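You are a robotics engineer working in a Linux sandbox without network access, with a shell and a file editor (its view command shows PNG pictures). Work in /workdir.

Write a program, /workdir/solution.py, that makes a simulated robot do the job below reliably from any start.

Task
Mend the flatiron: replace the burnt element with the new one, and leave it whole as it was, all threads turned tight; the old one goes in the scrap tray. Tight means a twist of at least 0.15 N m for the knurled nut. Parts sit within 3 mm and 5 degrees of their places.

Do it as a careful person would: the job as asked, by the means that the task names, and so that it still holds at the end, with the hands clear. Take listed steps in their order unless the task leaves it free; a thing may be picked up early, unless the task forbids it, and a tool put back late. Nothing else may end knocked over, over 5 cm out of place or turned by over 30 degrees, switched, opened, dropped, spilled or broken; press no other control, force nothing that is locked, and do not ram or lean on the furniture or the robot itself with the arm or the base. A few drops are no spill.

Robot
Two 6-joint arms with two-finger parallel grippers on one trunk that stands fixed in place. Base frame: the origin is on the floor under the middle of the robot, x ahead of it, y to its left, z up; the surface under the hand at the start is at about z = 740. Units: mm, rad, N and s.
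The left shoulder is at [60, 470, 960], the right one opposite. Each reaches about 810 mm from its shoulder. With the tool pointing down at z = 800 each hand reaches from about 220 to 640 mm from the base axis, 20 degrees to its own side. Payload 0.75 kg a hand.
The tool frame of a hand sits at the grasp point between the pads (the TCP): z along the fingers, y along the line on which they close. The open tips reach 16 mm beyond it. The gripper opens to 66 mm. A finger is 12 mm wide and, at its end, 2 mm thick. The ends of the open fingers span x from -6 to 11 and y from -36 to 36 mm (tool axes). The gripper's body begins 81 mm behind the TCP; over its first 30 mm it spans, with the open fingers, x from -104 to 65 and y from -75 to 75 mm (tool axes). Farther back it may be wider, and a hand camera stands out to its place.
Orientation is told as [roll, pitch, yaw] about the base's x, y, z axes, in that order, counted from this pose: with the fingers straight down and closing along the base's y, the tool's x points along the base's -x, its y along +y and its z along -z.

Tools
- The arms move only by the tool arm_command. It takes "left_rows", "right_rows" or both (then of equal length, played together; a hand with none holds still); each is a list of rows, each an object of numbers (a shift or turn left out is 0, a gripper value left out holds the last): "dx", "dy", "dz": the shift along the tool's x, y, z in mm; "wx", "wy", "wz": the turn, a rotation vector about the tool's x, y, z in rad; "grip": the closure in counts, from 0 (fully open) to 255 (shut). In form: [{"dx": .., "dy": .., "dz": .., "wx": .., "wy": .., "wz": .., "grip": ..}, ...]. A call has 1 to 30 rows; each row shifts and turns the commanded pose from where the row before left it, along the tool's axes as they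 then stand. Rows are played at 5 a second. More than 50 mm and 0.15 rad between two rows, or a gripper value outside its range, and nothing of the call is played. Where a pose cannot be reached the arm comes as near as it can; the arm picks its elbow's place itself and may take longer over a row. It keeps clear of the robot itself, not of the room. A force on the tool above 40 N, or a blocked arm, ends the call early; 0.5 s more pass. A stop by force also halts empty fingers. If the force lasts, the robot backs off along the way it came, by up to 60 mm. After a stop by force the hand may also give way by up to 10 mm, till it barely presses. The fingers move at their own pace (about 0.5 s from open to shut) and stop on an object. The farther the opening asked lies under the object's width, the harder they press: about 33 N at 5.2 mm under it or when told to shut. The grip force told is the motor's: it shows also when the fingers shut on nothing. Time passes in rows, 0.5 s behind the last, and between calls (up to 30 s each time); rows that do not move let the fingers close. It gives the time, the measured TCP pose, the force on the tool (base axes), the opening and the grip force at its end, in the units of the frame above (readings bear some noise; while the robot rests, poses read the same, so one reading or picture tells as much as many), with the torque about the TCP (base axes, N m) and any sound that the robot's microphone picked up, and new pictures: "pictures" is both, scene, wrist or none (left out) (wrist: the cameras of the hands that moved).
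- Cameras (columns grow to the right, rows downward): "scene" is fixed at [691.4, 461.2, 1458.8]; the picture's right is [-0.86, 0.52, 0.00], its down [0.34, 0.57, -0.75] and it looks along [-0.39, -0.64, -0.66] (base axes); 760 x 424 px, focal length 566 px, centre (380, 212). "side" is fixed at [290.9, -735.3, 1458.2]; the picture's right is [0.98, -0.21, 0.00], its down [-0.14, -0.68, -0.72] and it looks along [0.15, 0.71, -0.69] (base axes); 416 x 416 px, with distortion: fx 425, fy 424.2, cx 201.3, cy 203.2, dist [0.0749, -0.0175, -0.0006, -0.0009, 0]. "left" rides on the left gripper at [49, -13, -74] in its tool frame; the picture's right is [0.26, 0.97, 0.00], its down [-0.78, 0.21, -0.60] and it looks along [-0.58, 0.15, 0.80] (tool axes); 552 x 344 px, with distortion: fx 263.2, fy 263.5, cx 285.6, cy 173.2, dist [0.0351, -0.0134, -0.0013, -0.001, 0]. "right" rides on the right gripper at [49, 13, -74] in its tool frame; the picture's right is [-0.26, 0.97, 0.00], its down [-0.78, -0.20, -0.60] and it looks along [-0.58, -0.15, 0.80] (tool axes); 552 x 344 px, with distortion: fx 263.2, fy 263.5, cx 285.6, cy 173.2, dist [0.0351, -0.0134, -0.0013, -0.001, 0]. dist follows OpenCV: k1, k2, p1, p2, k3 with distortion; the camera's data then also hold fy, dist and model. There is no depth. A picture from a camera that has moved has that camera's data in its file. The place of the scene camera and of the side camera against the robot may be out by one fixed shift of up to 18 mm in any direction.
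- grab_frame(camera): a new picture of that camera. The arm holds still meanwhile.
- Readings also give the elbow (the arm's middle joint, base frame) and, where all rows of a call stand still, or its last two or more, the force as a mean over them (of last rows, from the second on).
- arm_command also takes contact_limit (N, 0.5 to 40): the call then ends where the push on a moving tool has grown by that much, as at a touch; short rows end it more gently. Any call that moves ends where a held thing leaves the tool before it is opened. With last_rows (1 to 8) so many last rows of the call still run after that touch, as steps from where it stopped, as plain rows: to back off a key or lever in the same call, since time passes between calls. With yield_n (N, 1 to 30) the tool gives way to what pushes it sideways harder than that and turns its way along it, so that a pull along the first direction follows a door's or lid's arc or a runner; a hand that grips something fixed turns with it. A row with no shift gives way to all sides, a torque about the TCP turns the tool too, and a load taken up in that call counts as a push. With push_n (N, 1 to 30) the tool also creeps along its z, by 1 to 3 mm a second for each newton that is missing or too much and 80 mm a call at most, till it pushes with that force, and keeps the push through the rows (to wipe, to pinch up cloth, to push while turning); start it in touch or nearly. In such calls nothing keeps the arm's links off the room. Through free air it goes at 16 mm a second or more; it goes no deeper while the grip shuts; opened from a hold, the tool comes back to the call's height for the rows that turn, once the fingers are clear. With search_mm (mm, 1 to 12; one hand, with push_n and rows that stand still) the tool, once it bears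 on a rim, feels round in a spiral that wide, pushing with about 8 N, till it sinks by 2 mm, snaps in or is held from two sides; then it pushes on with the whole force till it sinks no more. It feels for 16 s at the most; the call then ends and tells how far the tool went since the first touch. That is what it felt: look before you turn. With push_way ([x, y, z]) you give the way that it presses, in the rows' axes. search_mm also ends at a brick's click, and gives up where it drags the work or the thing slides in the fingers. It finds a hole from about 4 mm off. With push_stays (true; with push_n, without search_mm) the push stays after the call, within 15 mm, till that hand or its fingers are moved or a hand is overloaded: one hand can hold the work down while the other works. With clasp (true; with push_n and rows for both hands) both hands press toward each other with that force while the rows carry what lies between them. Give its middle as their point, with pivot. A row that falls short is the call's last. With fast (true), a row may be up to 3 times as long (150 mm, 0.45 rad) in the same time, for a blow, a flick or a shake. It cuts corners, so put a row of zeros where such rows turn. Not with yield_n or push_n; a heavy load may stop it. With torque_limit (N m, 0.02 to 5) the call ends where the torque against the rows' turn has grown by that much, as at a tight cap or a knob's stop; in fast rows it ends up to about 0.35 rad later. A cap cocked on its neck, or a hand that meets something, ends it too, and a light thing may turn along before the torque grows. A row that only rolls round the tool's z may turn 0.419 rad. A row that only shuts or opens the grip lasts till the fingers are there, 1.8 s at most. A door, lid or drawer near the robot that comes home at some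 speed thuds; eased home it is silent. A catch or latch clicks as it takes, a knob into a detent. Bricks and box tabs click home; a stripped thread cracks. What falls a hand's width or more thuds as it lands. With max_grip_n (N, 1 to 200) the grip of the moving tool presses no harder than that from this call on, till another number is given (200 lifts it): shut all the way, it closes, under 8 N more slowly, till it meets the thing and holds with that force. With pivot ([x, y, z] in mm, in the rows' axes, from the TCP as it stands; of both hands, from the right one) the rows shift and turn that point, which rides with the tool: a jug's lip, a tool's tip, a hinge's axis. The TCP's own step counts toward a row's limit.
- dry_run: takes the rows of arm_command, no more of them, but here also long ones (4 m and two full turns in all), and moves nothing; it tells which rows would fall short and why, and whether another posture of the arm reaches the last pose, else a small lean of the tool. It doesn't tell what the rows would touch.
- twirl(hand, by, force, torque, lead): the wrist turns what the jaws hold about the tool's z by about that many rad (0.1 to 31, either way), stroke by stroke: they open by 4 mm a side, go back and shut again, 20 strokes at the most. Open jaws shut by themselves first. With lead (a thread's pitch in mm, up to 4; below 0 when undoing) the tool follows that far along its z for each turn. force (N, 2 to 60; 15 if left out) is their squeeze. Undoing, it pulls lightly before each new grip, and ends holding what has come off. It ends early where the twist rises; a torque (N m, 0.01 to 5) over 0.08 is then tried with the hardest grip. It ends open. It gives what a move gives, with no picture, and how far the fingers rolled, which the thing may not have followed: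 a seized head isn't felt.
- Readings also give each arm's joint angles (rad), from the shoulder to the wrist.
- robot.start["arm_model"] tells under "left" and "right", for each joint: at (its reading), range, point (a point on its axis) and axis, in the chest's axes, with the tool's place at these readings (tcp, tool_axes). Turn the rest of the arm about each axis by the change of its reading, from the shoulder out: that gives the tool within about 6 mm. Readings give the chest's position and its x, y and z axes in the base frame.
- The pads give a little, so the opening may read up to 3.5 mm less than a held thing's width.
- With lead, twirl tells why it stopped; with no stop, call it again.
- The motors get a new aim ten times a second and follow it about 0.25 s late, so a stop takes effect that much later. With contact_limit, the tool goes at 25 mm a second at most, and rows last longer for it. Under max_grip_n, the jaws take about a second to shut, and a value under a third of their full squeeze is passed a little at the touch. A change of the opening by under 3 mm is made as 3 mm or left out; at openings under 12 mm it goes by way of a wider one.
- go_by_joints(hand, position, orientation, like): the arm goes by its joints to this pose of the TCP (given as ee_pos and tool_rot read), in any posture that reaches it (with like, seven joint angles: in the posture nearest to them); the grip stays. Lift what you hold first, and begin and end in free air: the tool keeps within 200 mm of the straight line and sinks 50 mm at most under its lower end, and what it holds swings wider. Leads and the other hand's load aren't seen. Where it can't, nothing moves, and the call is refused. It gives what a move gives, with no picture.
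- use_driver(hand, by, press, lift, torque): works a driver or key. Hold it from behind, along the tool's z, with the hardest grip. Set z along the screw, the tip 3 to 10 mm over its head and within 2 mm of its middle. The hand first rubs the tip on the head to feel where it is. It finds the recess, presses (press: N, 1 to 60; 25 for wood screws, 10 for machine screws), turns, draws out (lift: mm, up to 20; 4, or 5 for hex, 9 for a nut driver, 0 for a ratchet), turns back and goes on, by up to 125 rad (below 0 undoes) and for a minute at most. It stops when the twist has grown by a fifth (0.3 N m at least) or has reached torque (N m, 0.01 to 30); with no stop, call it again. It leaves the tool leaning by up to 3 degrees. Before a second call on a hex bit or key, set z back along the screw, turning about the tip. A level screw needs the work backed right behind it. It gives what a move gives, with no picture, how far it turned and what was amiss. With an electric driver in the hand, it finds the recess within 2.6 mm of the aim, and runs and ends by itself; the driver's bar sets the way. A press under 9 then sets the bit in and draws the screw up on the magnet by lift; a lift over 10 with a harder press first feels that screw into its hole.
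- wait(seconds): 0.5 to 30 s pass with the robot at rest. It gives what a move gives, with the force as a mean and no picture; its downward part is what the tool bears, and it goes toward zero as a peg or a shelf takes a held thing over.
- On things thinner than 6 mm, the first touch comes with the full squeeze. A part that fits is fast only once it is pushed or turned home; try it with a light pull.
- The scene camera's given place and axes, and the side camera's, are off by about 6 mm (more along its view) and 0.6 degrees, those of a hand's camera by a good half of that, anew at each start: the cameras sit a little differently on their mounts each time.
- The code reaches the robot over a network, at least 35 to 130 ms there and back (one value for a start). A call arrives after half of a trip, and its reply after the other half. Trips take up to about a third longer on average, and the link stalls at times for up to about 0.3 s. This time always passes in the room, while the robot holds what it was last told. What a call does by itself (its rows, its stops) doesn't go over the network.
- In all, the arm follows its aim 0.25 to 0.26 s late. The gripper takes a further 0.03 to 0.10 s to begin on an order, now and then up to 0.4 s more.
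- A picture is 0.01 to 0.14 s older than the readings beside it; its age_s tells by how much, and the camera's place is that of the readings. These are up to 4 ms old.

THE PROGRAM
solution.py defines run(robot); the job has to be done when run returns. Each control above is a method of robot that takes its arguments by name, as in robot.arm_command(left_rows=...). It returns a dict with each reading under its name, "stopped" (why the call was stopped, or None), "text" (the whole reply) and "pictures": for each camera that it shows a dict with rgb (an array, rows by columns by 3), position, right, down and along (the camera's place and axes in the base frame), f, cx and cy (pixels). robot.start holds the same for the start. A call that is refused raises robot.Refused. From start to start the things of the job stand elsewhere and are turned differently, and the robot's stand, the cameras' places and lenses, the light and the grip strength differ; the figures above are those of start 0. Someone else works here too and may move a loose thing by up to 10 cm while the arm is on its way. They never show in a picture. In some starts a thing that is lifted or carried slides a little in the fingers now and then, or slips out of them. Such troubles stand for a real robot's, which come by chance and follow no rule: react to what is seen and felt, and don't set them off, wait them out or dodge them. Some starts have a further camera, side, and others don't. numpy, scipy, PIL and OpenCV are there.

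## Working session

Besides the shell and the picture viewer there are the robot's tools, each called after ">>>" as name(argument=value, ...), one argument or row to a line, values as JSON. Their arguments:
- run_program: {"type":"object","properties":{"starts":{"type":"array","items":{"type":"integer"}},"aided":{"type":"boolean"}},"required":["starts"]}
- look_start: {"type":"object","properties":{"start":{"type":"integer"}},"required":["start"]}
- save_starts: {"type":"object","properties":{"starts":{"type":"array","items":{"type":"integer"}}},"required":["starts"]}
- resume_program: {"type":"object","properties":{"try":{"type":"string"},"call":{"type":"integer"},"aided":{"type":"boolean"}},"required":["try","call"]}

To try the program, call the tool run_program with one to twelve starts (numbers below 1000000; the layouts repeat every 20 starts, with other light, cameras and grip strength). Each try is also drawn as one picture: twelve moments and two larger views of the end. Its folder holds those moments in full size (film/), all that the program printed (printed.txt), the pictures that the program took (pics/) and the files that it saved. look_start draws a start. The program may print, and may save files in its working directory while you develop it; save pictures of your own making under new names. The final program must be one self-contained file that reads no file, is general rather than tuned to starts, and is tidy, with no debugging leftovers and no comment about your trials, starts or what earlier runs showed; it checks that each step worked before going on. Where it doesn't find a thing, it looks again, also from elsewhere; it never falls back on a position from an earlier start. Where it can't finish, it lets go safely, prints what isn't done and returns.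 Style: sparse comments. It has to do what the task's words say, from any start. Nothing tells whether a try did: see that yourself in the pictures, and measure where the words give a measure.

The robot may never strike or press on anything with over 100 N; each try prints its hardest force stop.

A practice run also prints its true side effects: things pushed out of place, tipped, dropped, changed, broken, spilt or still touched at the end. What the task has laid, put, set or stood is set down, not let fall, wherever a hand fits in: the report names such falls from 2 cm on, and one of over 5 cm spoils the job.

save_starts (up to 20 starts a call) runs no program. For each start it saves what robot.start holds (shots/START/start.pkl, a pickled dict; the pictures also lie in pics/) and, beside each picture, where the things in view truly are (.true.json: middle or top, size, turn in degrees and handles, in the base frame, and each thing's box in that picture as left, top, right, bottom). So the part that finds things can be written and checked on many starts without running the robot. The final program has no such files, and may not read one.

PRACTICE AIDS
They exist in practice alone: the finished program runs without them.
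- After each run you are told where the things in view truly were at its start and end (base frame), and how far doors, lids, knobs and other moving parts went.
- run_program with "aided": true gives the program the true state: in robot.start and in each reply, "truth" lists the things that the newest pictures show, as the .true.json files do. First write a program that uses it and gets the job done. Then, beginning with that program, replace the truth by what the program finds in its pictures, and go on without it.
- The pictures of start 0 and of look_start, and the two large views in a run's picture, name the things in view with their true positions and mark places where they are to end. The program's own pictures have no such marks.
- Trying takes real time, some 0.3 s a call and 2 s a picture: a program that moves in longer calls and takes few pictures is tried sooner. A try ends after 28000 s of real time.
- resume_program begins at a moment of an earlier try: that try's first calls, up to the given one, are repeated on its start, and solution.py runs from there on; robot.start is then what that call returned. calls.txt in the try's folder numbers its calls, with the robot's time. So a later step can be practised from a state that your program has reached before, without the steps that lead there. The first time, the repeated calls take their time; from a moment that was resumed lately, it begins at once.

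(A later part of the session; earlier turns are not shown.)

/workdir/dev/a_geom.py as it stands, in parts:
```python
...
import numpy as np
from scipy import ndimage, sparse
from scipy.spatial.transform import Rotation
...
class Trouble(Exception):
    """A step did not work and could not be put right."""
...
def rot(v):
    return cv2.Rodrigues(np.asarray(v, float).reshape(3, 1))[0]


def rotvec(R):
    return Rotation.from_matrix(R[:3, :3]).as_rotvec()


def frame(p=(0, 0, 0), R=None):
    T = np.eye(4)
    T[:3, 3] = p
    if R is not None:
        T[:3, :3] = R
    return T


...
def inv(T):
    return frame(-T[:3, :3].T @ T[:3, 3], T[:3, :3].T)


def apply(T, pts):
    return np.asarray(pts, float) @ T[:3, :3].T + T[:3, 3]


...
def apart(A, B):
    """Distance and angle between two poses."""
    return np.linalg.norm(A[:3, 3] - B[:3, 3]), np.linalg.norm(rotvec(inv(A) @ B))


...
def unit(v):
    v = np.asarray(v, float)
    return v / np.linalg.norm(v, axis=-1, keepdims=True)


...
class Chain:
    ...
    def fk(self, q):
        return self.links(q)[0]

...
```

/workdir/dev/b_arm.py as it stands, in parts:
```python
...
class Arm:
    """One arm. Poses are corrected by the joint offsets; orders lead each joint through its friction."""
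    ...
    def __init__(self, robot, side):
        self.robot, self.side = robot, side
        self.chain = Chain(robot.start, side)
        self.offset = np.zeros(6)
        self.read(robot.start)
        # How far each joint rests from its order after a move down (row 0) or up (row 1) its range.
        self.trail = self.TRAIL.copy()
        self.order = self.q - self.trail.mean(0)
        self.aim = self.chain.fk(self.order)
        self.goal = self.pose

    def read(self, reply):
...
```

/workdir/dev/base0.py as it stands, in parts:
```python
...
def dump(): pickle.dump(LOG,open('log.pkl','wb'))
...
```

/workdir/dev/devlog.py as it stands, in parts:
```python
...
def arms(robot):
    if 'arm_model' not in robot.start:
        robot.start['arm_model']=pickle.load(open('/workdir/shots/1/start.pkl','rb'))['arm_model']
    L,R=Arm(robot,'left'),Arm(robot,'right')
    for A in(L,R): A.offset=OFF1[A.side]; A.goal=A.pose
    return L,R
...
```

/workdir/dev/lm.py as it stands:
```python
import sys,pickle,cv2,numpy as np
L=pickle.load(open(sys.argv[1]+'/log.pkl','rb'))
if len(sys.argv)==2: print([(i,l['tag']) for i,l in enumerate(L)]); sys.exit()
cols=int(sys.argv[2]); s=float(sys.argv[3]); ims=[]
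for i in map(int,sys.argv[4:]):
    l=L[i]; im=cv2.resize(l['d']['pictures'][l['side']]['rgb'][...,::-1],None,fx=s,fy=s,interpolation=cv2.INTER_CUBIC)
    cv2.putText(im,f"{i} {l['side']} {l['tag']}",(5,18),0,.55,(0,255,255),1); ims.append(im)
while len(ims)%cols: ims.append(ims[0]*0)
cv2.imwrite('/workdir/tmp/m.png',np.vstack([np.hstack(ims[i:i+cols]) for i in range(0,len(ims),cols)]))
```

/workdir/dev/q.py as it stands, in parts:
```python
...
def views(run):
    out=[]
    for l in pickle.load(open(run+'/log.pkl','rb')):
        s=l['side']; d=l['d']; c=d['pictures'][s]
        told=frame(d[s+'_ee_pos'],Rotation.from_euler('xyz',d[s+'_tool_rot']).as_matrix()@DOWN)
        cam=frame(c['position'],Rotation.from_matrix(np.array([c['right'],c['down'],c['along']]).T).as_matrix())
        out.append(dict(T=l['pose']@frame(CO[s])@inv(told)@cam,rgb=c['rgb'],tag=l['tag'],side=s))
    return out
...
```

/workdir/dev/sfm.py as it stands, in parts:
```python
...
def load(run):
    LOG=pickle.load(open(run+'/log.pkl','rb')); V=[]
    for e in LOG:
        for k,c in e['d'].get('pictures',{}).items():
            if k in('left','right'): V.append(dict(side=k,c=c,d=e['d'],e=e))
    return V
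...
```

View /workdir/tmp/m.png

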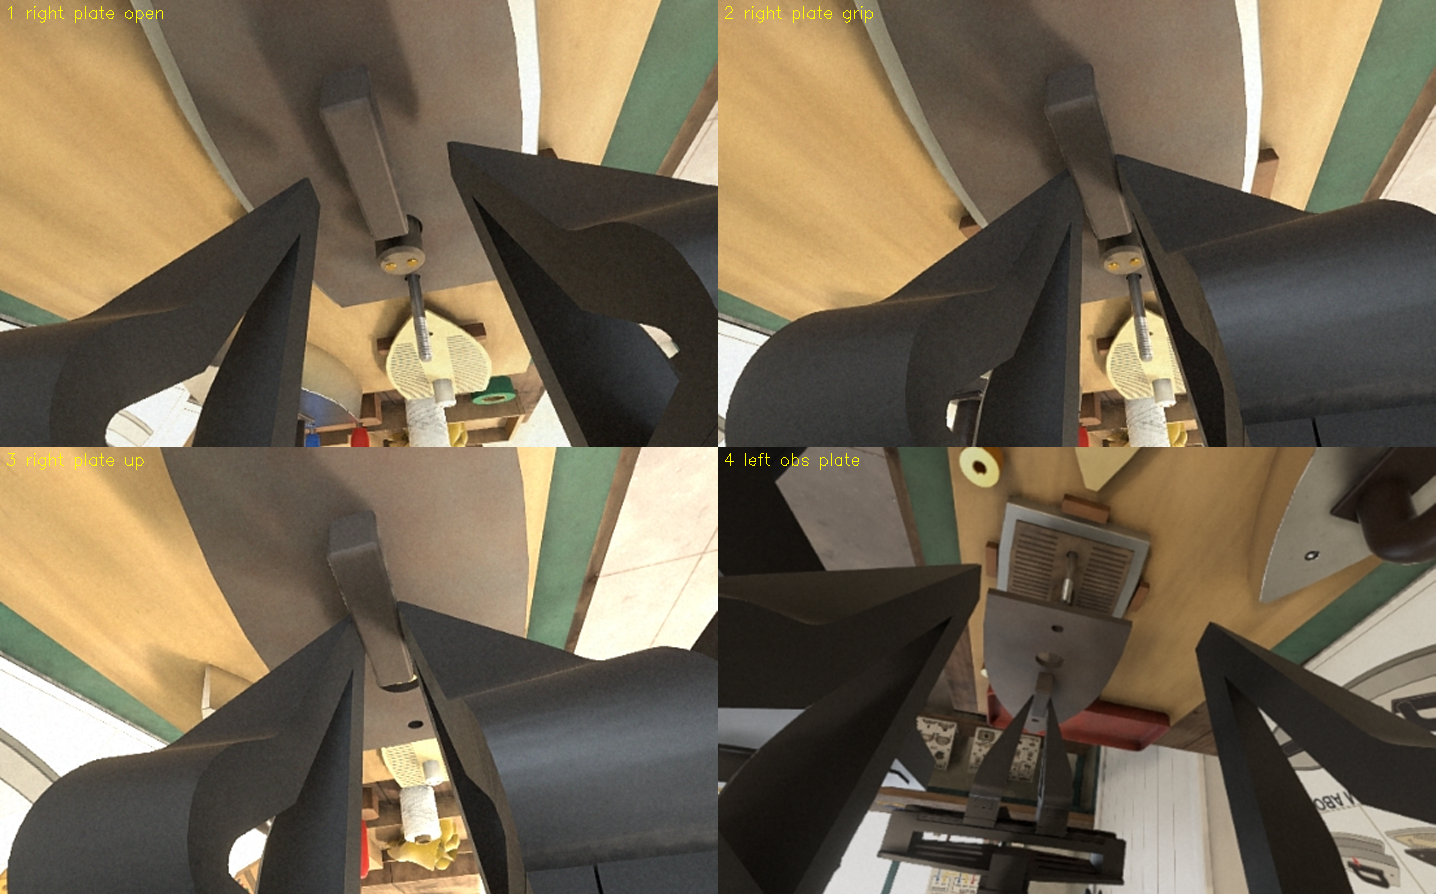

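```bash
cd /workdir; cut -c1-220 runs/014_start1/log.txt; tail -1 runs/014_start1/calls.txt; python3 dev/lm.py runs/014_start1
```

```text
 r t 451.8 p [353.24  16.4  787.68] e [ 0.12 -0.61 -0.62] [-0.22 -0.07  0.2 ] F [-0.8 -1.5  1.3] T [-0.14  0.03  0.04] w 39.8 0.0  
burnt grip r t 453.6 p [353.44  16.71 787.46] e [ 0.32 -0.3  -0.84] [-0.05 -0.05  0.22] F [ 0.1 -0.5  2.6] T [-0.14  0.    0.  ] w 16.7 32.7  
 r t 455.6 p [353.19  16.43 789.33] e [ 0.08 -0.58 -6.96] [-0.34  0.24  0.07] F [ 1.8  1.8 -4.2] T [ 0.2  -0.15  0.13] w 16.7 33.0  
[([358.0, -36.0, 775.0], -90.0, 0)] [([359.0, -39.0, 779.0], -90.0, 0)]
 r t 457.0 p [354.61  18.15 811.11] e [1.5  1.14 0.81] [ 0.47 -0.11 -0.38] F [ 3.   6.1 -3.4] T [0.16 0.   0.04] w 16.7 32.7  
[([359.0, -33.0, 796.0], -90.0, 1)] [([359.0, -38.0, 779.0], -90.0, 0)]
 r t 458.4 p [353.53  16.07 829.93] e [ 0.42 -0.95 -0.37] [-0.06  0.14  0.05] F [ 3.2  4.2 -3.7] T [ 0.17 -0.11 -0.01] w 16.7 33.0  
[([358.0, -36.0, 815.0], -90.0, 0)] [([359.0, -39.0, 779.0], -90.0, 0)]
 r t 459.8 p [353.19  15.36 847.76] e [ 0.08 -1.65 -2.54] [-0.16  0.21 -0.42] F [ 0.9  1.7 -2.6] T [ 0.15 -0.06  0.  ] w 16.7 32.8  
[([357.0, -37.0, 833.0], -90.0, 0)] [([359.0, -39.0, 779.0], -90.0, 0)]
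 r t 466.9 p [ 362.15 -240.97  792.46] e [0.16 0.41 0.16] [-0.02 -0.02  0.16] F [0.3 1.1 0.9] T [-0.03  0.19 -0.01] w 16.7 33.4  
 r t 467.9 p [ 362.35 -241.1   789.44] e [0.36 0.29 0.14] [-0.05 -0.06  0.27] F [0.8 0.  1.7] T [-0.06  0.16  0.  ] w 16.7 33.2  
[([423.0, -242.0, 775.0], 0.0, 0)]
 r t 468.9 p [ 361.74 -241.51  785.68] e [-0.25 -0.13 -0.62] [-0.24  0.15  0.4 ] F [ 0.1 -0.3  1.4] T [-0.06  0.11  0.03] w 16.7 33.0  
[([422.0, -242.0, 771.0], 0.0, 0)]
 r t 469.9 p [ 362.04 -241.43  782.77] e [ 0.05 -0.04 -0.53] [-0.25  0.15  0.28] F [ 0.  -0.6  1.2] T [-0.12  0.12  0.01] w 16.7 33.1  
[([422.0, -242.0, 768.0], 0.0, 0)]
 r t 470.9 p [ 362.35 -241.26  781.83] e [0.36 0.13 1.53] [-0.18 -0.04  0.55] F [-2.1 -1.1  5.6] T [0.08 0.09 0.05] w 16.7 33.2  
[([423.0, -242.0, 767.0], 1.0, 0)]
 r t 471.9 p [ 362.45 -241.26  781.63] e [0.46 0.13 4.33] [-0.18 -0.04  0.54] F [-5.2 -4.6 13.7] T [-0.14  0.08  0.02] w 16.7 33.1  
[([423.0, -242.0, 767.0], 1.0, 0)]
 r t 472.9 p [ 363.46 -240.77  781.28] e [1.47 0.62 6.99] [-0.05 -0.23  0.13] F [-6.2 -5.  20.5] T [-0.26  0.33  0.  ] w 16.7 32.4  
[([423.0, -242.0, 767.0], 0.0, 0)]
 l t 547.6 p [354.39 251.6  790.78] e [ 1.39 -0.43  2.33] [ 0.02 -0.33  0.17] F [ 1.  -1.1  2.3] T [ 0.07  0.1  -0.04] w 40.1 0.0  
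new grip l t 549.4 p [354.29 250.8  790.93] e [ 1.29 -1.24  2.48] [-0.44 -0.3   0.05] F [1.2 0.1 5. ] T [ 0.12  0.06 -0.01] w 16.7 33.2  
 l t 551.2 p [353.85 251.51 797.37] e [ 0.85 -0.53  0.93] [-0.29 -0.32 -0.08] F [ 1.4  0.  -4.2] T [ 0.02 -0.12 -0.04] w 16.7 33.5  
[([359.0, 206.0, 779.0], -90.0, 0)]
 l t 552.5 p [352.83 252.99 811.07] e [-0.17  0.96  0.62] [0.2  0.   0.11] F [ 0.2  0.  -3.5] T [-0.01 -0.1  -0.01] w 16.7 32.7  
[([358.0, 208.0, 793.0], -90.0, 1)]
 l t 554.3 p [354.25 252.81 850.75] e [1.25 0.78 0.3 ] [ 0.23 -0.02  0.46] F [-0.2  0.5 -3.9] T [-0.04 -0.06  0.03] w 16.7 33.2  
[([359.0, 208.0, 832.0], -89.0, 1)]
 l t 562.9 p [352.5   11.37 843.02] e [ 0.5  -0.66 -0.43] [-0.03 -0.08  0.36] F [ 3.7 -6.1 -1.8] T [ 0.09  0.06 -0.02] w 16.7 33.2  
[([359.0, -34.0, 824.0], -90.0, 0)] [([359.0, -39.0, 779.0], -90.0, 0)]
291 570.2 s arm_command
[(0, 'plate parked'), (1, 'burnt'), (2, 'burnt'), (3, 'burnt'), (4, 'burnt'), (5, 'burnt'), (6, 'burnt'), (7, 'burnt'), (8, 'burnt open'), (9, 'burnt grip'), (10, 'burnt up'), (11, 'in tray'), (12, 'sole'), (13, 'sole'), (14, 'sole'), (15, 'sole'), (16, 'sole'), (17, 'sole'), (18, 'sole'), (19, 'sole'), (20, 'new'), (21, 'new'), (22, 'new'), (23, 'new'), (24, 'new'), (25, 'new'), (26, 'new'), (27, 'new'), (28, 'new above'), (29, 'new open'), (30, 'new grip'), (31, 'new up'), (32, 'new hover'), (33, 'obs new'), (34, 'obs new')]
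```

```bash
cd /workdir && python3 - <<'E'
import pickle,numpy as np
L=pickle.load(open('runs/014_start1/log.pkl','rb'))
for i,l in enumerate(L):
    d=l['d']; print(i,l['tag'],d['t'],l['side'],l['pose'][:3,3].round(),d['left_ee_pos'],[(x['name'][:3],x['centre'],x['yaw'],x['tilt']) for x in d['truth'] if x['name'] in('iron cover','new element')])
E
python3 dev/lm.py runs/014_start1 3 1 1 4 6 11 15 17 21 23 25 27 31 33
```

```text
0 plate parked 422.6 right [483. -56. 853.] [377.9, 219.0, 936.3] [('new', [360.0, 206.0, 773.0], -90.0, 0), ('iro', [492.0, 177.0, 794.0], -90.0, 0)]
1 burnt 426.4 right [333. -85. 887.] [377.9, 219.0, 936.3] [('new', [360.0, 206.0, 773.0], -90.0, 0), ('iro', [492.0, 177.0, 794.0], -90.0, 0)]
2 burnt 428.7 right [342. -77. 825.] [377.9, 219.0, 936.3] [('new', [360.0, 206.0, 773.0], -90.0, 0), ('iro', [492.0, 177.0, 794.0], -90.0, 0)]
3 burnt 430.9 right [342.   8. 825.] [377.8, 219.0, 936.3] [('new', [360.0, 206.0, 773.0], -90.0, 0), ('iro', [492.0, 177.0, 794.0], -90.0, 0)]
4 burnt 434.1 right [317. -51. 858.] [377.8, 219.0, 936.3] [('new', [360.0, 206.0, 773.0], -90.0, 0), ('iro', [492.0, 177.0, 794.0], -90.0, 0)]
5 burnt 436.9 right [282. -40. 852.] [377.8, 219.0, 936.3] [('new', [360.0, 206.0, 773.0], -90.0, 0), ('iro', [492.0, 177.0, 794.0], -90.0, 0)]
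6 burnt 441.2 right [ 459. -145.  859.] [377.8, 219.0, 936.3] [('new', [360.0, 206.0, 773.0], -90.0, 0), ('iro', [492.0, 177.0, 794.0], -90.0, 0)]
7 burnt 444.6 right [411. -91. 868.] [377.8, 219.0, 936.3] [('new', [360.0, 206.0, 773.0], -90.0, 0), ('iro', [492.0, 177.0, 794.0], -90.0, 0)]
8 burnt open 452.6 right [353.  16. 788.] [377.8, 219.0, 936.3] [('new', [360.0, 206.0, 773.0], -90.0, 0), ('iro', [492.0, 177.0, 794.0], -90.0, 0)]
9 burnt grip 454.4 right [353.  17. 787.] [377.8, 219.0, 936.3] [('new', [360.0, 206.0, 773.0], -90.0, 0), ('iro', [492.0, 177.0, 794.0], -90.0, 0)]
10 burnt up 460.6 right [353.  15. 848.] [377.8, 219.0, 936.3] [('new', [360.0, 206.0, 773.0], -90.0, 0), ('iro', [492.0, 177.0, 794.0], -90.0, 0)]
11 in tray 477.2 right [ 360. -242.  861.] [377.8, 219.0, 936.3] [('new', [360.0, 206.0, 773.0], -90.0, 0), ('iro', [492.0, 177.0, 794.0], -90.0, 0)]
12 sole 481.0 right [ 391. -293.  880.] [377.8, 219.0, 936.3] [('new', [360.0, 206.0, 773.0], -90.0, 0), ('iro', [492.0, 177.0, 794.0], -90.0, 0)]
13 sole 484.9 right [ 359. -250.  880.] [377.8, 219.0, 936.3] [('new', [360.0, 206.0, 773.0], -90.0, 0), ('iro', [492.0, 177.0, 794.0], -90.0, 0)]
14 sole 488.7 right [332. -85. 885.] [377.7, 219.0, 936.3] [('new', [360.0, 206.0, 773.0], -90.0, 0), ('iro', [492.0, 177.0, 794.0], -90.0, 0)]
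15 sole 490.9 right [349. -93. 813.] [377.7, 219.0, 936.3] [('new', [360.0, 206.0, 773.0], -90.0, 0), ('iro', [492.0, 177.0, 794.0], -90.0, 0)]
16 sole 494.4 right [351. -98. 803.] [377.7, 219.0, 936.3] [('new', [360.0, 206.0, 773.0], -90.0, 0), ('iro', [492.0, 177.0, 794.0], -90.0, 0)]
17 sole 497.9 right [ 349. -104.  813.] [377.7, 219.0, 936.3] [('new', [360.0, 206.0, 773.0], -90.0, 0), ('iro', [492.0, 177.0, 794.0], -90.0, 0)]
18 sole 501.7 right [316. -51. 858.] [377.7, 219.0, 936.3] [('new', [360.0, 206.0, 773.0], -90.0, 0), ('iro', [492.0, 177.0, 794.0], -90.0, 0)]
19 sole 504.5 right [281. -39. 849.] [377.7, 219.0, 936.3] [('new', [360.0, 206.0, 773.0], -90.0, 0), ('iro', [492.0, 177.0, 794.0], -90.0, 0)]
20 new 511.0 left [330.  27. 887.] [333.1, 25.3, 891.3] [('new', [360.0, 206.0, 773.0], -90.0, 0), ('iro', [492.0, 177.0, 794.0], -90.0, 0)]
21 new 513.2 left [348.  57. 813.] [351.9, 54.7, 816.0] [('new', [360.0, 206.0, 773.0], -90.0, 0), ('iro', [492.0, 177.0, 794.0], -90.0, 0)]
22 new 516.3 left [334. 247. 876.] [337.4, 244.2, 878.7] [('new', [360.0, 206.0, 773.0], -90.0, 0), ('iro', [492.0, 177.0, 794.0], -90.0, 0)]
23 new 519.5 left [324. 217. 847.] [327.1, 214.0, 849.6] [('new', [360.0, 206.0, 773.0], -90.0, 0), ('iro', [492.0, 177.0, 794.0], -90.0, 0)]
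24 new 522.8 left [316. 191. 865.] [319.2, 188.0, 867.5] [('new', [360.0, 206.0, 773.0], -90.0, 0), ('iro', [492.0, 177.0, 794.0], -90.0, 0)]
25 new 527.8 left [331. 285. 848.] [339.1, 283.2, 853.0] [('new', [360.0, 206.0, 773.0], -90.0, 0), ('iro', [492.0, 177.0, 794.0], -90.0, 0)]
26 new 530.8 left [468. 242. 905.] [471.9, 241.0, 909.2] [('new', [360.0, 206.0, 773.0], -90.0, 0), ('iro', [474.0, 202.0, 794.0], -90.0, 0)]
27 new 534.4 left [426. 196. 904.] [429.0, 195.1, 907.4] [('new', [360.0, 206.0, 773.0], -90.0, 0), ('iro', [474.0, 202.0, 794.0], -90.0, 0)]
28 new above 540.3 left [351. 252. 851.] [356.7, 250.1, 854.6] [('new', [360.0, 206.0, 773.0], -90.0, 0), ('iro', [474.0, 202.0, 794.0], -90.0, 0)]
29 new open 548.4 left [354. 252. 791.] [360.8, 250.3, 793.9] [('new', [360.0, 206.0, 773.0], -90.0, 0), ('iro', [474.0, 202.0, 794.0], -90.0, 0)]
30 new grip 550.2 left [354. 251. 791.] [360.8, 249.5, 794.2] [('new', [360.0, 206.0, 773.0], -90.0, 0), ('iro', [474.0, 202.0, 794.0], -90.0, 0)]
31 new up 555.1 left [354. 253. 851.] [359.4, 250.6, 854.5] [('new', [359.0, 208.0, 832.0], -89.0, 1), ('iro', [474.0, 202.0, 794.0], -90.0, 0)]
32 new hover 563.6 left [353.  11. 843.] [357.2, 9.8, 847.3] [('new', [359.0, -34.0, 824.0], -90.0, 0), ('iro', [474.0, 202.0, 794.0], -90.0, 0)]
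33 obs new 566.7 right [ 340. -117.  864.] [357.3, 9.8, 847.3] [('new', [359.0, -34.0, 824.0], -90.0, 0), ('iro', [474.0, 202.0, 794.0], -90.0, 0)]
34 obs new 570.2 right [ 317. -104.  852.] [359.9, 12.9, 846.5] [('new', [363.0, -30.0, 823.0], -89.0, 1), ('iro', [474.0, 202.0, 794.0], -90.0, 0)]
```

View /workdir/tmp/m.png

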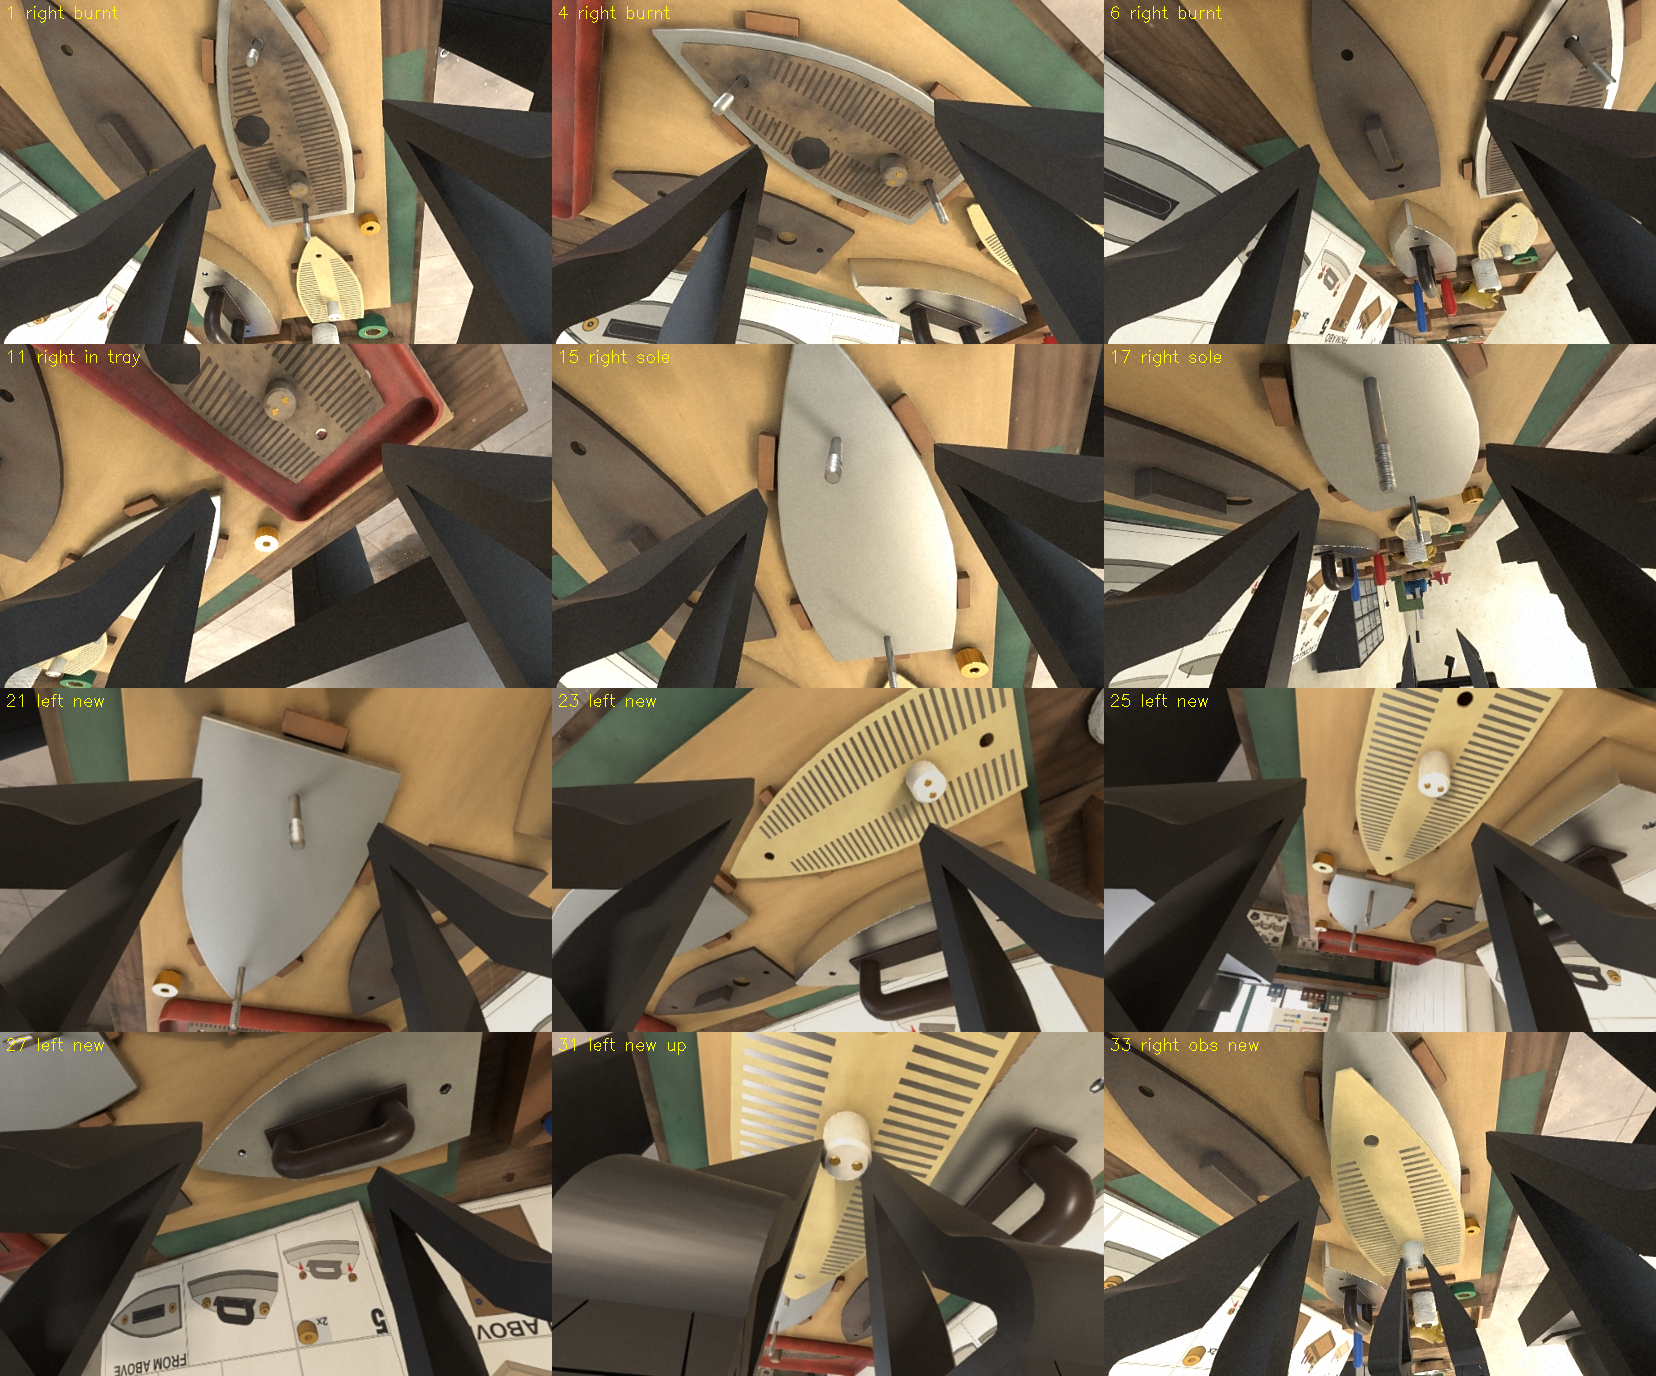

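```bash
cd /workdir
cat > dev/c_vision.py <<'E'


# ---------------------------------------------------------------- pictures

DARK, COOL, RED, ANY = (-1.0, 0, 0), (0, 1.0, 0), (0, 0, 1.0), (0, 0, 0)


class View:
    """A wrist picture, its camera pose, and where both hands were."""

    def __init__(self, arm, picture, hands):
        self.arm, self.q, self.nudge = arm, arm.q, np.eye(4)
        self.hands = [(hand, hand.q, hand.width) for hand in hands]
        self.rgb = picture["rgb"]
        self.focal = np.array([picture["f"], picture.get("fy", picture["f"])])
        self.centre = np.array([picture["cx"], picture["cy"]]) - 0.5
        self.dist = np.array(picture.get("dist", np.zeros(5)), float)
        self.size = np.array(self.rgb.shape[1::-1])
        # Brightness, blue against red, and red against green; the last two ignore shadows.
        r, g, b = np.moveaxis(cv2.GaussianBlur(self.rgb.astype(np.float32), (0, 0), 0.7) + 12, 2, 0)
        total = r + g + b
        self.tones = np.dstack([np.sqrt(total / 191), 3 * (b - r) / total, 3 * (r - g) / total])

    @property
    def pose(self):
        return self.arm.chain.fk(self.q + self.arm.offset) @ self.arm.mount @ self.nudge

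    def project(self, pts):
        """Pixels of the points, how they change with the points, and which are in the picture."""
        T = self.pose
        p = (pts - T[:3, 3]) @ T[:3, :3]
        z = np.maximum(p[:, 2:], 5.0)
        n = p[:, :2] / z
        r2 = np.minimum((n ** 2).sum(1, keepdims=True), 2.0)
        k1, k2, p1, p2 = self.dist[:4]
        gain = 1 + k1 * r2 + k2 * r2 ** 2
        uv = (n * (gain + 2 * (n @ [p2, p1])[:, None]) + r2 * [p2, p1]) * self.focal + self.centre
        J = np.concatenate([np.broadcast_to(np.eye(2), (len(n), 2, 2)), -n[:, :, None]], 2)
        J = J * (gain * self.focal / z)[:, :, None] @ T[:3, :3].T
        return uv, J, (p[:, 2] > 20) & (uv > 3).all(1) & (uv < self.size - 4).all(1)

    def rays(self, uv):
        K = np.array([[self.focal[0], 0, self.centre[0]], [0, self.focal[1], self.centre[1]], [0, 0, 1]])
        n = cv2.undistortPoints(np.asarray(uv, float).reshape(-1, 1, 2), K, self.dist).reshape(-1, 2)
        return unit(np.c_[n, np.ones(len(n))]) @ self.pose[:3, :3].T

    def clear(self, pts, things=()):
        """Which points neither the hands nor the things hide."""
        solids = [(thing.pose, planes) for thing in things for planes in thing.shape.solids]
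        for hand, q, width in self.hands:
            tool = hand.chain.fk(q + hand.offset)
            for side in (1, -1):
                finger = tool @ np.diag([1, side, 1, 1]) @ frame((0, width / 2, 0))
                solids += [(finger, planes) for planes in FINGER]
            if hand is not self.arm:
                solids.append((tool, PALM))
        eye, free = self.pose[:3, 3], np.ones(len(pts), bool)
        for T, planes in solids:
            normals = planes[:, :3] @ T[:3, :3].T
            out = normals @ (eye - T[:3, 3]) + planes[:, 3]
            slope = (pts - eye) @ normals.T
            t = -out / np.where(np.abs(slope) < 1e-9, 1e-9, slope)
            enter, leave = np.where(slope < 0, t, 0).max(1), np.where(slope < 0, 1, t).min(1)
            free &= enter >= np.minimum(leave, 1)
        return free

    def sample(self, uv):
        uv = uv.astype(np.float32)
        return cv2.remap(self.tones, uv[..., 0], uv[..., 1], cv2.INTER_LINEAR, borderMode=cv2.BORDER_REPLICATE)

    def edges(self, thing, things, reach):
        """For the visible edge points of a thing: their step in tone across the edge, every half pixel."""
        shape, T = thing.shape, thing.pose
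        pts = apply(T, shape.points)
        uv, J, ok = self.project(pts)
        ok &= self.clear(pts, things)
        index = np.flatnonzero(ok)
        if len(index) == 0:
            return None
        pts, uv, J, tone = pts[ok], uv[ok], J[ok], shape.tones[ok]
        along, out = (np.einsum("nij,nj->ni", J, v[ok] @ T[:3, :3].T) for v in (shape.along, shape.out))
        along = unit(along)
        normal = along[:, ::-1] * [1, -1]
        normal *= np.where((normal * out).sum(1, keepdims=True) < 0, -1, 1)
        steps = np.arange(-2 * reach - 2, 2 * reach + 3) / 2
        line = uv[:, None] + steps[:, None] * normal[:, None]
        profile = sum(self.sample(line + k * along[:, None]) for k in (-1, 0, 1)) / 3
        step = profile[:, :-2] - profile[:, 2:]
        signed = np.einsum("nsc,nc->ns", step, tone)
        response = np.where(tone.any(1, keepdims=True), signed, np.linalg.norm(step, axis=2))
        return index, pts, np.einsum("ni,nij->nj", normal, J), steps[1:-1], response

    def match(self, thing, things, reach):
        """Edge points, their pixel shift per mm, the way to the edge found nearby, and its weight."""
        found = self.edges(thing, things, reach)
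        if found is None:
            return np.zeros(0, int), np.zeros((0, 3)), np.zeros((0, 3)), np.zeros(0), np.zeros(0)
        index, pts, gain, steps, response = found
        left, mid, right = response[:, :-2], response[:, 1:-1], response[:, 2:]
        strength = np.maximum(mid - 0.012, 0)
        strength = strength / (strength + 0.04) * ((mid >= left) & (mid > right))
        best = np.arange(len(mid)), (strength * np.exp(-2 * (steps[1:-1] / reach) ** 2)).argmax(1)
        bend = np.maximum(2 * mid - left - right, 1e-6)[best]
        miss = steps[1:-1][best[1]] + np.clip((right - left)[best] / bend, -1, 1) / 4
        return index, pts, gain, miss, strength[best]


class Thing:
    """A shape at a pose; spread says how far (mm, rad) a fit may take it from where it was expected."""

    def __init__(self, name, shape, pose=None):
        self.name, self.shape, self.pose = name, shape, pose
        self.score = self.seen = 0


def twisted(T, d):
    return frame(T[:3, 3] + d[:3], rot(d[3:]) @ T[:3, :3])


def twist(T, ref):
    return np.r_[T[:3, 3] - ref[:3, 3], rotvec(T @ inv(ref))]


def lever(gain, pts, T):
    return np.concatenate([gain, np.cross(pts - T[:3, 3], gain)], -1)


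def spread(side, height, tilt, yaw):
    return np.r_[side, side, height, np.radians([tilt, tilt, yaw])]


VIEW_SPREAD = spread(0.35, 0.35, 0.08, 0.08)
ARM_SPREAD = np.r_[np.radians([1.2, 1.2, 1.2, 3, 3, 4]), 0.3, 0.3, 0.3, np.radians([0.35, 0.35, 0.35])]


def adjust(views, free, scene=(), reaches=(6, 4, 3, 2, 2, 1.5, 1.5), marks=None, arms=(), loose=None):
    """Fits the things in free (thing: spread) and the cameras to the pictures, and with arms their errors too."""
    things, scene = list(free), list({*scene, *free})
    nv, size = len(views), 6 * (len(views) + len(free))
    priors = [thing.pose for thing in things]
    sigma = np.concatenate([(loose or {}).get(v, VIEW_SPREAD) for v in views] + [free[t] for t in things]
                           + [ARM_SPREAD] * len(arms))
    for reach in reaches:
        H, g = np.zeros((size, size)), np.zeros(size)
        poses = [view.pose for view in views]
        for k, thing in enumerate(things):
            hits = thing.seen = 0
            for i, view in enumerate(views):
                _, pts, gain, miss, weight = view.match(thing, scene, reach)
                hits += ((weight > 0.15) & (np.abs(miss) < 0.9)).sum()
                thing.seen += len(pts)
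                weight = weight / (1 + (miss / (0.3 * reach)) ** 2) ** 2 / max(0.6, 0.3 * reach) ** 2
                J = np.c_[-lever(gain, pts, poses[i]), lever(gain, pts, thing.pose)]
                cols = np.r_[6 * i:6 * i + 6, 6 * (nv + k):6 * (nv + k) + 6]
                H[np.ix_(cols, cols)] += J.T * weight @ J
                g[cols] += J.T @ (weight * miss)
            thing.score = hits / max(thing.seen, 1)
        if marks:
            marks.add(H, g, views, reach)
        B = np.eye(size, len(sigma))
        for i, (view, T) in enumerate(zip(views, poses)):
            if view.arm in arms:
                tool, axes, points = view.arm.chain.links(view.q + view.arm.offset)
                R, at = tool[:3, :3].T, size + 12 * arms.index(view.arm)
                axes, points = np.r_[axes, R], np.r_[points, [tool[:3, 3]] * 3]
                turns = np.c_[np.cross(axes, T[:3, 3] - points), axes]
                B[6 * i:6 * i + 6, at:at + 12] = np.r_[turns[:6], np.c_[R, 0 * R], turns[6:]].T
        now = np.concatenate([twist(T, T @ inv(v.nudge)) for v, T in zip(views, poses)]
                             + [twist(t.pose, p) for t, p in zip(things, priors)]
                             + [np.r_[a.offset, twist(a.mount @ inv(a.fitted_mount), np.eye(4))] for a in arms])
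        d = np.linalg.solve(B.T @ H @ B + np.diag(sigma ** -2), B.T @ g - now / sigma ** 2)
        for i, (view, T) in enumerate(zip(views, poses)):
            view.nudge = view.nudge @ inv(T) @ twisted(T, d[6 * i:6 * i + 6])
        for k, thing in enumerate(things):
            thing.pose = twisted(thing.pose, d[6 * (nv + k):6 * (nv + k) + 6])
        for arm, e in zip(arms, d[size:].reshape(-1, 12)):
            arm.offset = arm.offset + e[:6]
            arm.mount = twisted(np.eye(4), e[6:]) @ arm.mount
        if marks:
            marks.follow((B @ d)[:6 * nv])


class Marks:
    """Spots of texture that several pictures share."""

    def __init__(self, views):
        sift, found = cv2.SIFT_create(nfeatures=1000, contrastThreshold=0.012), []
        for view in views:
            keys, text = sift.detectAndCompute(cv2.cvtColor(view.rgb, cv2.COLOR_RGB2GRAY), None)
            if len(keys) < 8:
                found.append((np.zeros((0, 2)), np.zeros((0, 3)), np.zeros((0, 128))))
                continue
            uv = np.array([key.pt for key in keys]) - 0.25
            rays = view.rays(uv)
            ok = view.clear(view.pose[:3, 3] + 500 * rays)
            found.append((uv[ok], rays[ok], np.sqrt(text / text.sum(1, keepdims=True))[ok]))
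        first = np.cumsum([0] + [len(f[0]) for f in found])
        links = [first[[i, j]] + pair for i in range(len(views)) for j in range(i)
                 for pair in self.pairs(views[i], views[j], found[i], found[j])]
        if len(links) < 60:
            raise Trouble("the pictures share too little texture to calibrate the arms")
        graph = sparse.coo_matrix((np.ones(len(links)), np.array(links).T), (first[-1],) * 2)
        track = sparse.csgraph.connected_components(graph, directed=False)[1]
        owner = np.repeat(np.arange(len(views)), np.diff(first))
        uv, rays = (np.concatenate([f[k] for f in found]) for k in (0, 1))
        eyes = np.array([view.pose[:3, 3] for view in views])[owner]
        seen, points = [], []
        for label in np.flatnonzero(np.bincount(track) > 1):
            k = np.flatnonzero(track == label)
            across = np.eye(3) - rays[k, :, None] * rays[k, None]
            if len(set(owner[k])) == len(k) and np.linalg.eigvalsh(across.mean(0))[0] > 0.004:
                point = np.linalg.solve(across.sum(0), np.einsum("nij,nj->i", across, eyes[k]))
                if ((point - eyes[k]) * rays[k]).sum(1).min() > 60:
                    seen += [(owner[m], len(points), m) for m in k]
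                    points.append(point)
        self.view, self.point, keep = np.array(seen).T
        self.uv, self.points = uv[keep], np.array(points)

    @staticmethod
    def pairs(a, b, found_a, found_b):
        (_, rays_a, text_a), (_, rays_b, text_b) = found_a, found_b
        if min(len(rays_a), len(rays_b)) < 12:
            return []
        A, B = a.pose, b.pose
        gap = np.sqrt(np.maximum(2 - 2 * text_a @ text_b.T, 0))
        j, two = gap.argmin(1), np.partition(gap, 1, axis=1)
        i = np.flatnonzero((two[:, 0] < 0.8 * two[:, 1]) & (gap.argmin(0)[j] == np.arange(len(j))))
        across = np.cross(rays_a[i], rays_b[j[i]])
        i = i[np.abs(across @ (A - B)[:3, 3]) < 60 * np.linalg.norm(across, axis=1)]
        if len(i) < 12:
            return []
        p, q = rays_a[i] @ A[:3, :3], rays_b[j[i]] @ B[:3, :3]
        good = cv2.findEssentialMat(p[:, :2] / p[:, 2:], q[:, :2] / q[:, 2:], np.eye(3), cv2.RANSAC, 0.999, 0.004)[1]
        i = i[good.ravel() > 0] if good is not None else i[:0]
        return np.c_[i, j[i]] if len(i) >= 10 else []

    def add(self, H, g, views, reach):
        """Adds what the marks say about the cameras, with the marks themselves solved for."""
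        n, size = len(self.points), 6 * len(views)
        own, pull, mixed = np.tile(1e-5 * np.eye(3), (n, 1, 1)), np.zeros((n, 3)), np.zeros((n, 3, size))
        errors = []
        for i, view in enumerate(views):
            rows = self.view == i
            k, cols = self.point[rows], slice(6 * i, 6 * i + 6)
            uv, J, _ = view.project(self.points[k])
            miss = self.uv[rows] - uv
            errors.append(np.linalg.norm(miss, axis=1))
            weight = (1 / (1 + (errors[-1] / (0.5 * reach)) ** 2) / max(0.6, 0.1 * reach) ** 2)[:, None, None]
            C = -lever(J, self.points[k, None], view.pose)
            H[cols, cols] += np.einsum("nai,naj->ij", weight * C, C)
            g[cols] += np.einsum("nai,na->i", weight * C, miss)
            own[k] += np.einsum("nai,naj->nij", weight * J, J)
            pull[k] += np.einsum("nai,na->ni", weight * J, miss)
            mixed[k, :, cols] = np.einsum("nai,naj->nij", weight * J, C)
        self.error = np.median(np.concatenate(errors))
        self.drift, self.give = np.linalg.solve(own, pull[..., None])[..., 0], np.linalg.solve(own, mixed)
        H[:size, :size] -= mixed.reshape(-1, size).T @ self.give.reshape(-1, size)
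        g[:size] -= mixed.reshape(-1, size).T @ self.drift.ravel()

    def follow(self, moves):
        self.points = self.points + self.drift - self.give @ moves
E
cat > dev/h.py <<'E'
# offline harness: load logs into Views
import sys,pickle,copy,time
for f in ('a_geom','b_arm','c_shapes','c_vision'): exec(open(f'/workdir/dev/{f}.py').read())
np.set_printoptions(precision=2,suppress=True,linewidth=170)
class FakeRobot:
    def __init__(s,st): s.start=pickle.load(open(f'/workdir/shots/{st%20}/start.pkl','rb'))
def cam_of(c): return frame(c['position'],Rotation.from_matrix(np.array([c['right'],c['down'],c['along']]).T).as_matrix())
def make_arms(st):
    r=FakeRobot(st); return {s:Arm(r,s) for s in('left','right')}
def load(run,arms,setmount=False):
    V=[];ms={'left':[],'right':[]}
    for l in pickle.load(open(f'/workdir/runs/{run}/log.pkl','rb')):
        d=l['d']; s=l['side']
        if s not in d.get('pictures',{}): continue
        for a in arms.values(): a.read(d)
        v=View(arms[s],d['pictures'][s],arms.values()); v.tag=l.get('tag',''); v.truth=d.get('truth'); V.append(v)
        ms[s].append(inv(arms[s].told)@cam_of(d['pictures'][s]))
    if setmount:
      for s,m in ms.items():
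        if m: arms[s].mount=arms[s].fitted_mount=frame(np.mean([x[:3,3] for x in m],0),Rotation.from_matrix([x[:3,:3] for x in m]).mean().as_matrix())
    return V
def draw(v,things,s=2,reach=1.5,gam=.8):
    im=cv2.resize((255*(v.rgb[...,::-1]/255)**gam).astype(np.uint8),None,fx=s,fy=s,interpolation=cv2.INTER_CUBIC)
    for t in things:
        i,p,g,m,w=v.match(t,things,reach)
        if len(p)==0: continue
        for u,mm,ww in zip(v.project(p)[0],m,w):
            cv2.circle(im,tuple(((u+.5)*s*16-8).astype(int)),18,(0,255,0) if ww>.15 and abs(mm)<.9 else (0,0,255),-1,cv2.LINE_AA,4)
    return im
def sheet(ims,cols,f='/workdir/tmp/a.png'):
    ims=list(ims)
    while len(ims)%cols: ims.append(ims[0]*0)
    cv2.imwrite(f,np.vstack([np.hstack(ims[i:i+cols]) for i in range(0,len(ims),cols)]))
def ortho(v,T,x0,x1,y0,y1,s=4,gam=.8):
    ys,xs=np.meshgrid(np.arange(y1,y0,-1/s),np.arange(x0,x1,1/s),indexing='ij'); P=apply(T,np.stack([xs,ys,xs*0],-1).reshape(-1,3))
    u,_,ok=v.project(P); u=u.reshape(*xs.shape,2).astype(np.float32)
    o=cv2.remap(v.rgb,u[...,0],u[...,1],cv2.INTER_CUBIC)[...,::-1].copy(); o[~ok.reshape(xs.shape)]=0
    return (255*(o/255)**gam).astype(np.uint8)
def ticks(o,x0,y1,s=4):
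    for x in range(-400,800,10): cv2.line(o,(int((x-x0)*s),0),(int((x-x0)*s),14 if x%50==0 else 6),(0,255,0) if x else (0,0,255))
    for y in range(-400,800,10): cv2.line(o,(0,int((y1-y)*s)),(14 if y%50==0 else 6,int((y1-y)*s)),(0,255,0) if y else (0,0,255))
    return o
E
cat > dev/c_shapes.py <<'E'


# ---------------------------------------------------------------- shapes

def solid(pts, shrink=0.0):
    """Outward planes of the convex hull of the points."""
    planes = spatial.ConvexHull(np.array(pts, float)).equations
    return planes[np.unique(planes.round(3), axis=0, return_index=True)[1]] + [0, 0, 0, shrink]


def box(xs, ys, zs):
    return [(x, y, z) for x in xs for y in ys for z in zs]


FINGER = [solid(box((-3, 9.5), (-1, 3), (17,)) + box((-14, 18), (1, 45), (-50,))),
          solid(box((-20, 22), (4, 60), (-38, -80)))]
PALM = solid(box((-104, 65), (-75, 75), (-70, -260)))
E
sed -i 's/from scipy import ndimage, sparse/from scipy import ndimage, sparse, spatial/' dev/a_geom.py
python3 - <<'E'
s=open('/workdir/dev/b_arm.py').read()
s=s.replace("""        self.read(robot.start)
""","""        self.read(robot.start)
        self.mount = self.fitted_mount = np.eye(4)
""",1)
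open('/workdir/dev/b_arm.py','w').write(s)
E
cat > tmp/p.py <<'E'
exec(open('/workdir/dev/h.py').read())
A=make_arms(1); V=load('003_start1',A,True)
ARM_SPREAD[6:9]=5
t=time.time(); V=V[::2]; M=Marks(V); print(len(M.points),len(M.uv),time.time()-t)
adjust(V,{},reaches=(60,40,25,15,10,6,4,3,2,1.5,1.5,1.5,1.5),marks=M,arms=list(A.values())); print(M.error,time.time()-t)
for a in A.values(): print(np.degrees(a.offset),twist(a.mount,a.fitted_mount)*[1,1,1,57,57,57])
print(np.std([twist(v.nudge,np.eye(4)) for v in V],0)*[1,1,1,57,57,57])
pickle.dump({s:(a.offset,a.mount,a.fitted_mount) for s,a in A.items()},open('tmp/cal1.pkl','wb'))
E
python3 tmp/p.py
```

```text
2022 7258 20.273005485534668
0.2749437934973634 22.109725952148438
[ 1.27  0.05  0.56 -2.79  0.05  2.62] [-3.15 -0.37 -0.99 -0.03  0.07 -0.02]
[-0.72  0.21 -0.06  1.25  2.75 -5.32] [ 0.99 -2.78  3.96 -0.08  0.17 -0.04]
[0.12 0.14 0.17 0.03 0.03 0.04]
```

```bash
cd /workdir && cat > tmp/p.py <<'E'
exec(open('/workdir/dev/h.py').read())
out=[];S={}
for st in (1,22):
    A=make_arms(st); V=load(f'003_start{st}',A,True)
    ARM_SPREAD[6:9]=5
    M=Marks(V); adjust(V,{},reaches=(60,40,25,15,10,6,4,3,2,1.5,1.5,1.5,1.5),marks=M,arms=list(A.values())); print(M.error)
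    for a in A.values(): print(np.degrees(a.offset),twist(a.mount,a.fitted_mount)*[1,1,1,57,57,57],a.fitted_mount[:3].round(4).tolist())
    pickle.dump({s:(a.offset,a.mount,a.fitted_mount) for s,a in A.items()},open(f'tmp/cal{st}.pkl','wb'))
    for s,a in A.items():
        W=[v for v in V if v.arm is a]; S[st,s]=np.mean([v.rgb for v in W],0)
pickle.dump(S,open('tmp/fing.pkl','wb'))
E
python3 tmp/p.py; cat > tmp/p2.py <<'E'
exec(open('/workdir/dev/h.py').read())
S=pickle.load(open('tmp/fing.pkl','rb')); out=[]
def calib(A,st):
    for s,(o,m,f) in pickle.load(open(f'tmp/cal{st}.pkl','rb')).items(): A[s].offset,A[s].mount,A[s].fitted_mount=o,m,f
for st in (1,22):
    A=make_arms(st); V=load(f'003_start{st}',A); calib(A,st)
    for s,a in A.items():
        v=[v for v in V if v.arm is a][0]; v.rgb=S[st,s].astype(np.uint8)
        im=draw(v,[],1.5,gam=.6); uv=np.stack(np.meshgrid(np.arange(0,552,1/1.5),np.arange(0,344,1/1.5)),-1)
        m=v.clear(v.pose[:3,3]+400*v.rays(uv)).reshape(uv.shape[:2]).astype(np.uint8)
        cv2.drawContours(im,cv2.findContours(m,cv2.RETR_LIST,cv2.CHAIN_APPROX_NONE)[0],-1,(0,255,0)); out.append(im)
sheet(out,2)
E
python3 tmp/p2.py
```

```text
0.3319685635043604
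[ 1.26  0.14  0.55 -2.77  0.03  2.61] [-2.89 -0.11 -0.66  0.    0.01 -0.02] [[0.2554, -0.7764, -0.5762, 49.0274], [0.9668, 0.2045, 0.1529, -13.761], [-0.0009, -0.5961, 0.8029, -72.8855]]
[-0.73  0.35 -0.11  1.24  2.73 -5.3 ] [ 1.17 -2.84  3.93 -0.1   0.15 -0.04] [[-0.2563, -0.7755, -0.577, 48.4904], [0.9666, -0.2063, -0.1522, 12.4805], [-0.001, -0.5967, 0.8024, -75.2049]]
0.310639831869869
[-0.06 -0.32  0.14 -1.12  2.54  0.04] [-5.17  2.79  2.    0.17 -0.12 -0.  ] [[0.257, -0.7761, -0.5759, 48.982], [0.9664, 0.2069, 0.1524, -13.7283], [0.0009, -0.5958, 0.8032, -72.9247]]
[-0.73 -0.51  0.36  3.45  0.06  3.62] [ 5.37  1.13 -5.92 -0.25 -0.02  0.03] [[-0.2547, -0.7767, -0.5761, 48.114], [0.967, -0.2046, -0.1517, 12.3613], [-0.0001, -0.5957, 0.8032, -74.5917]]
```

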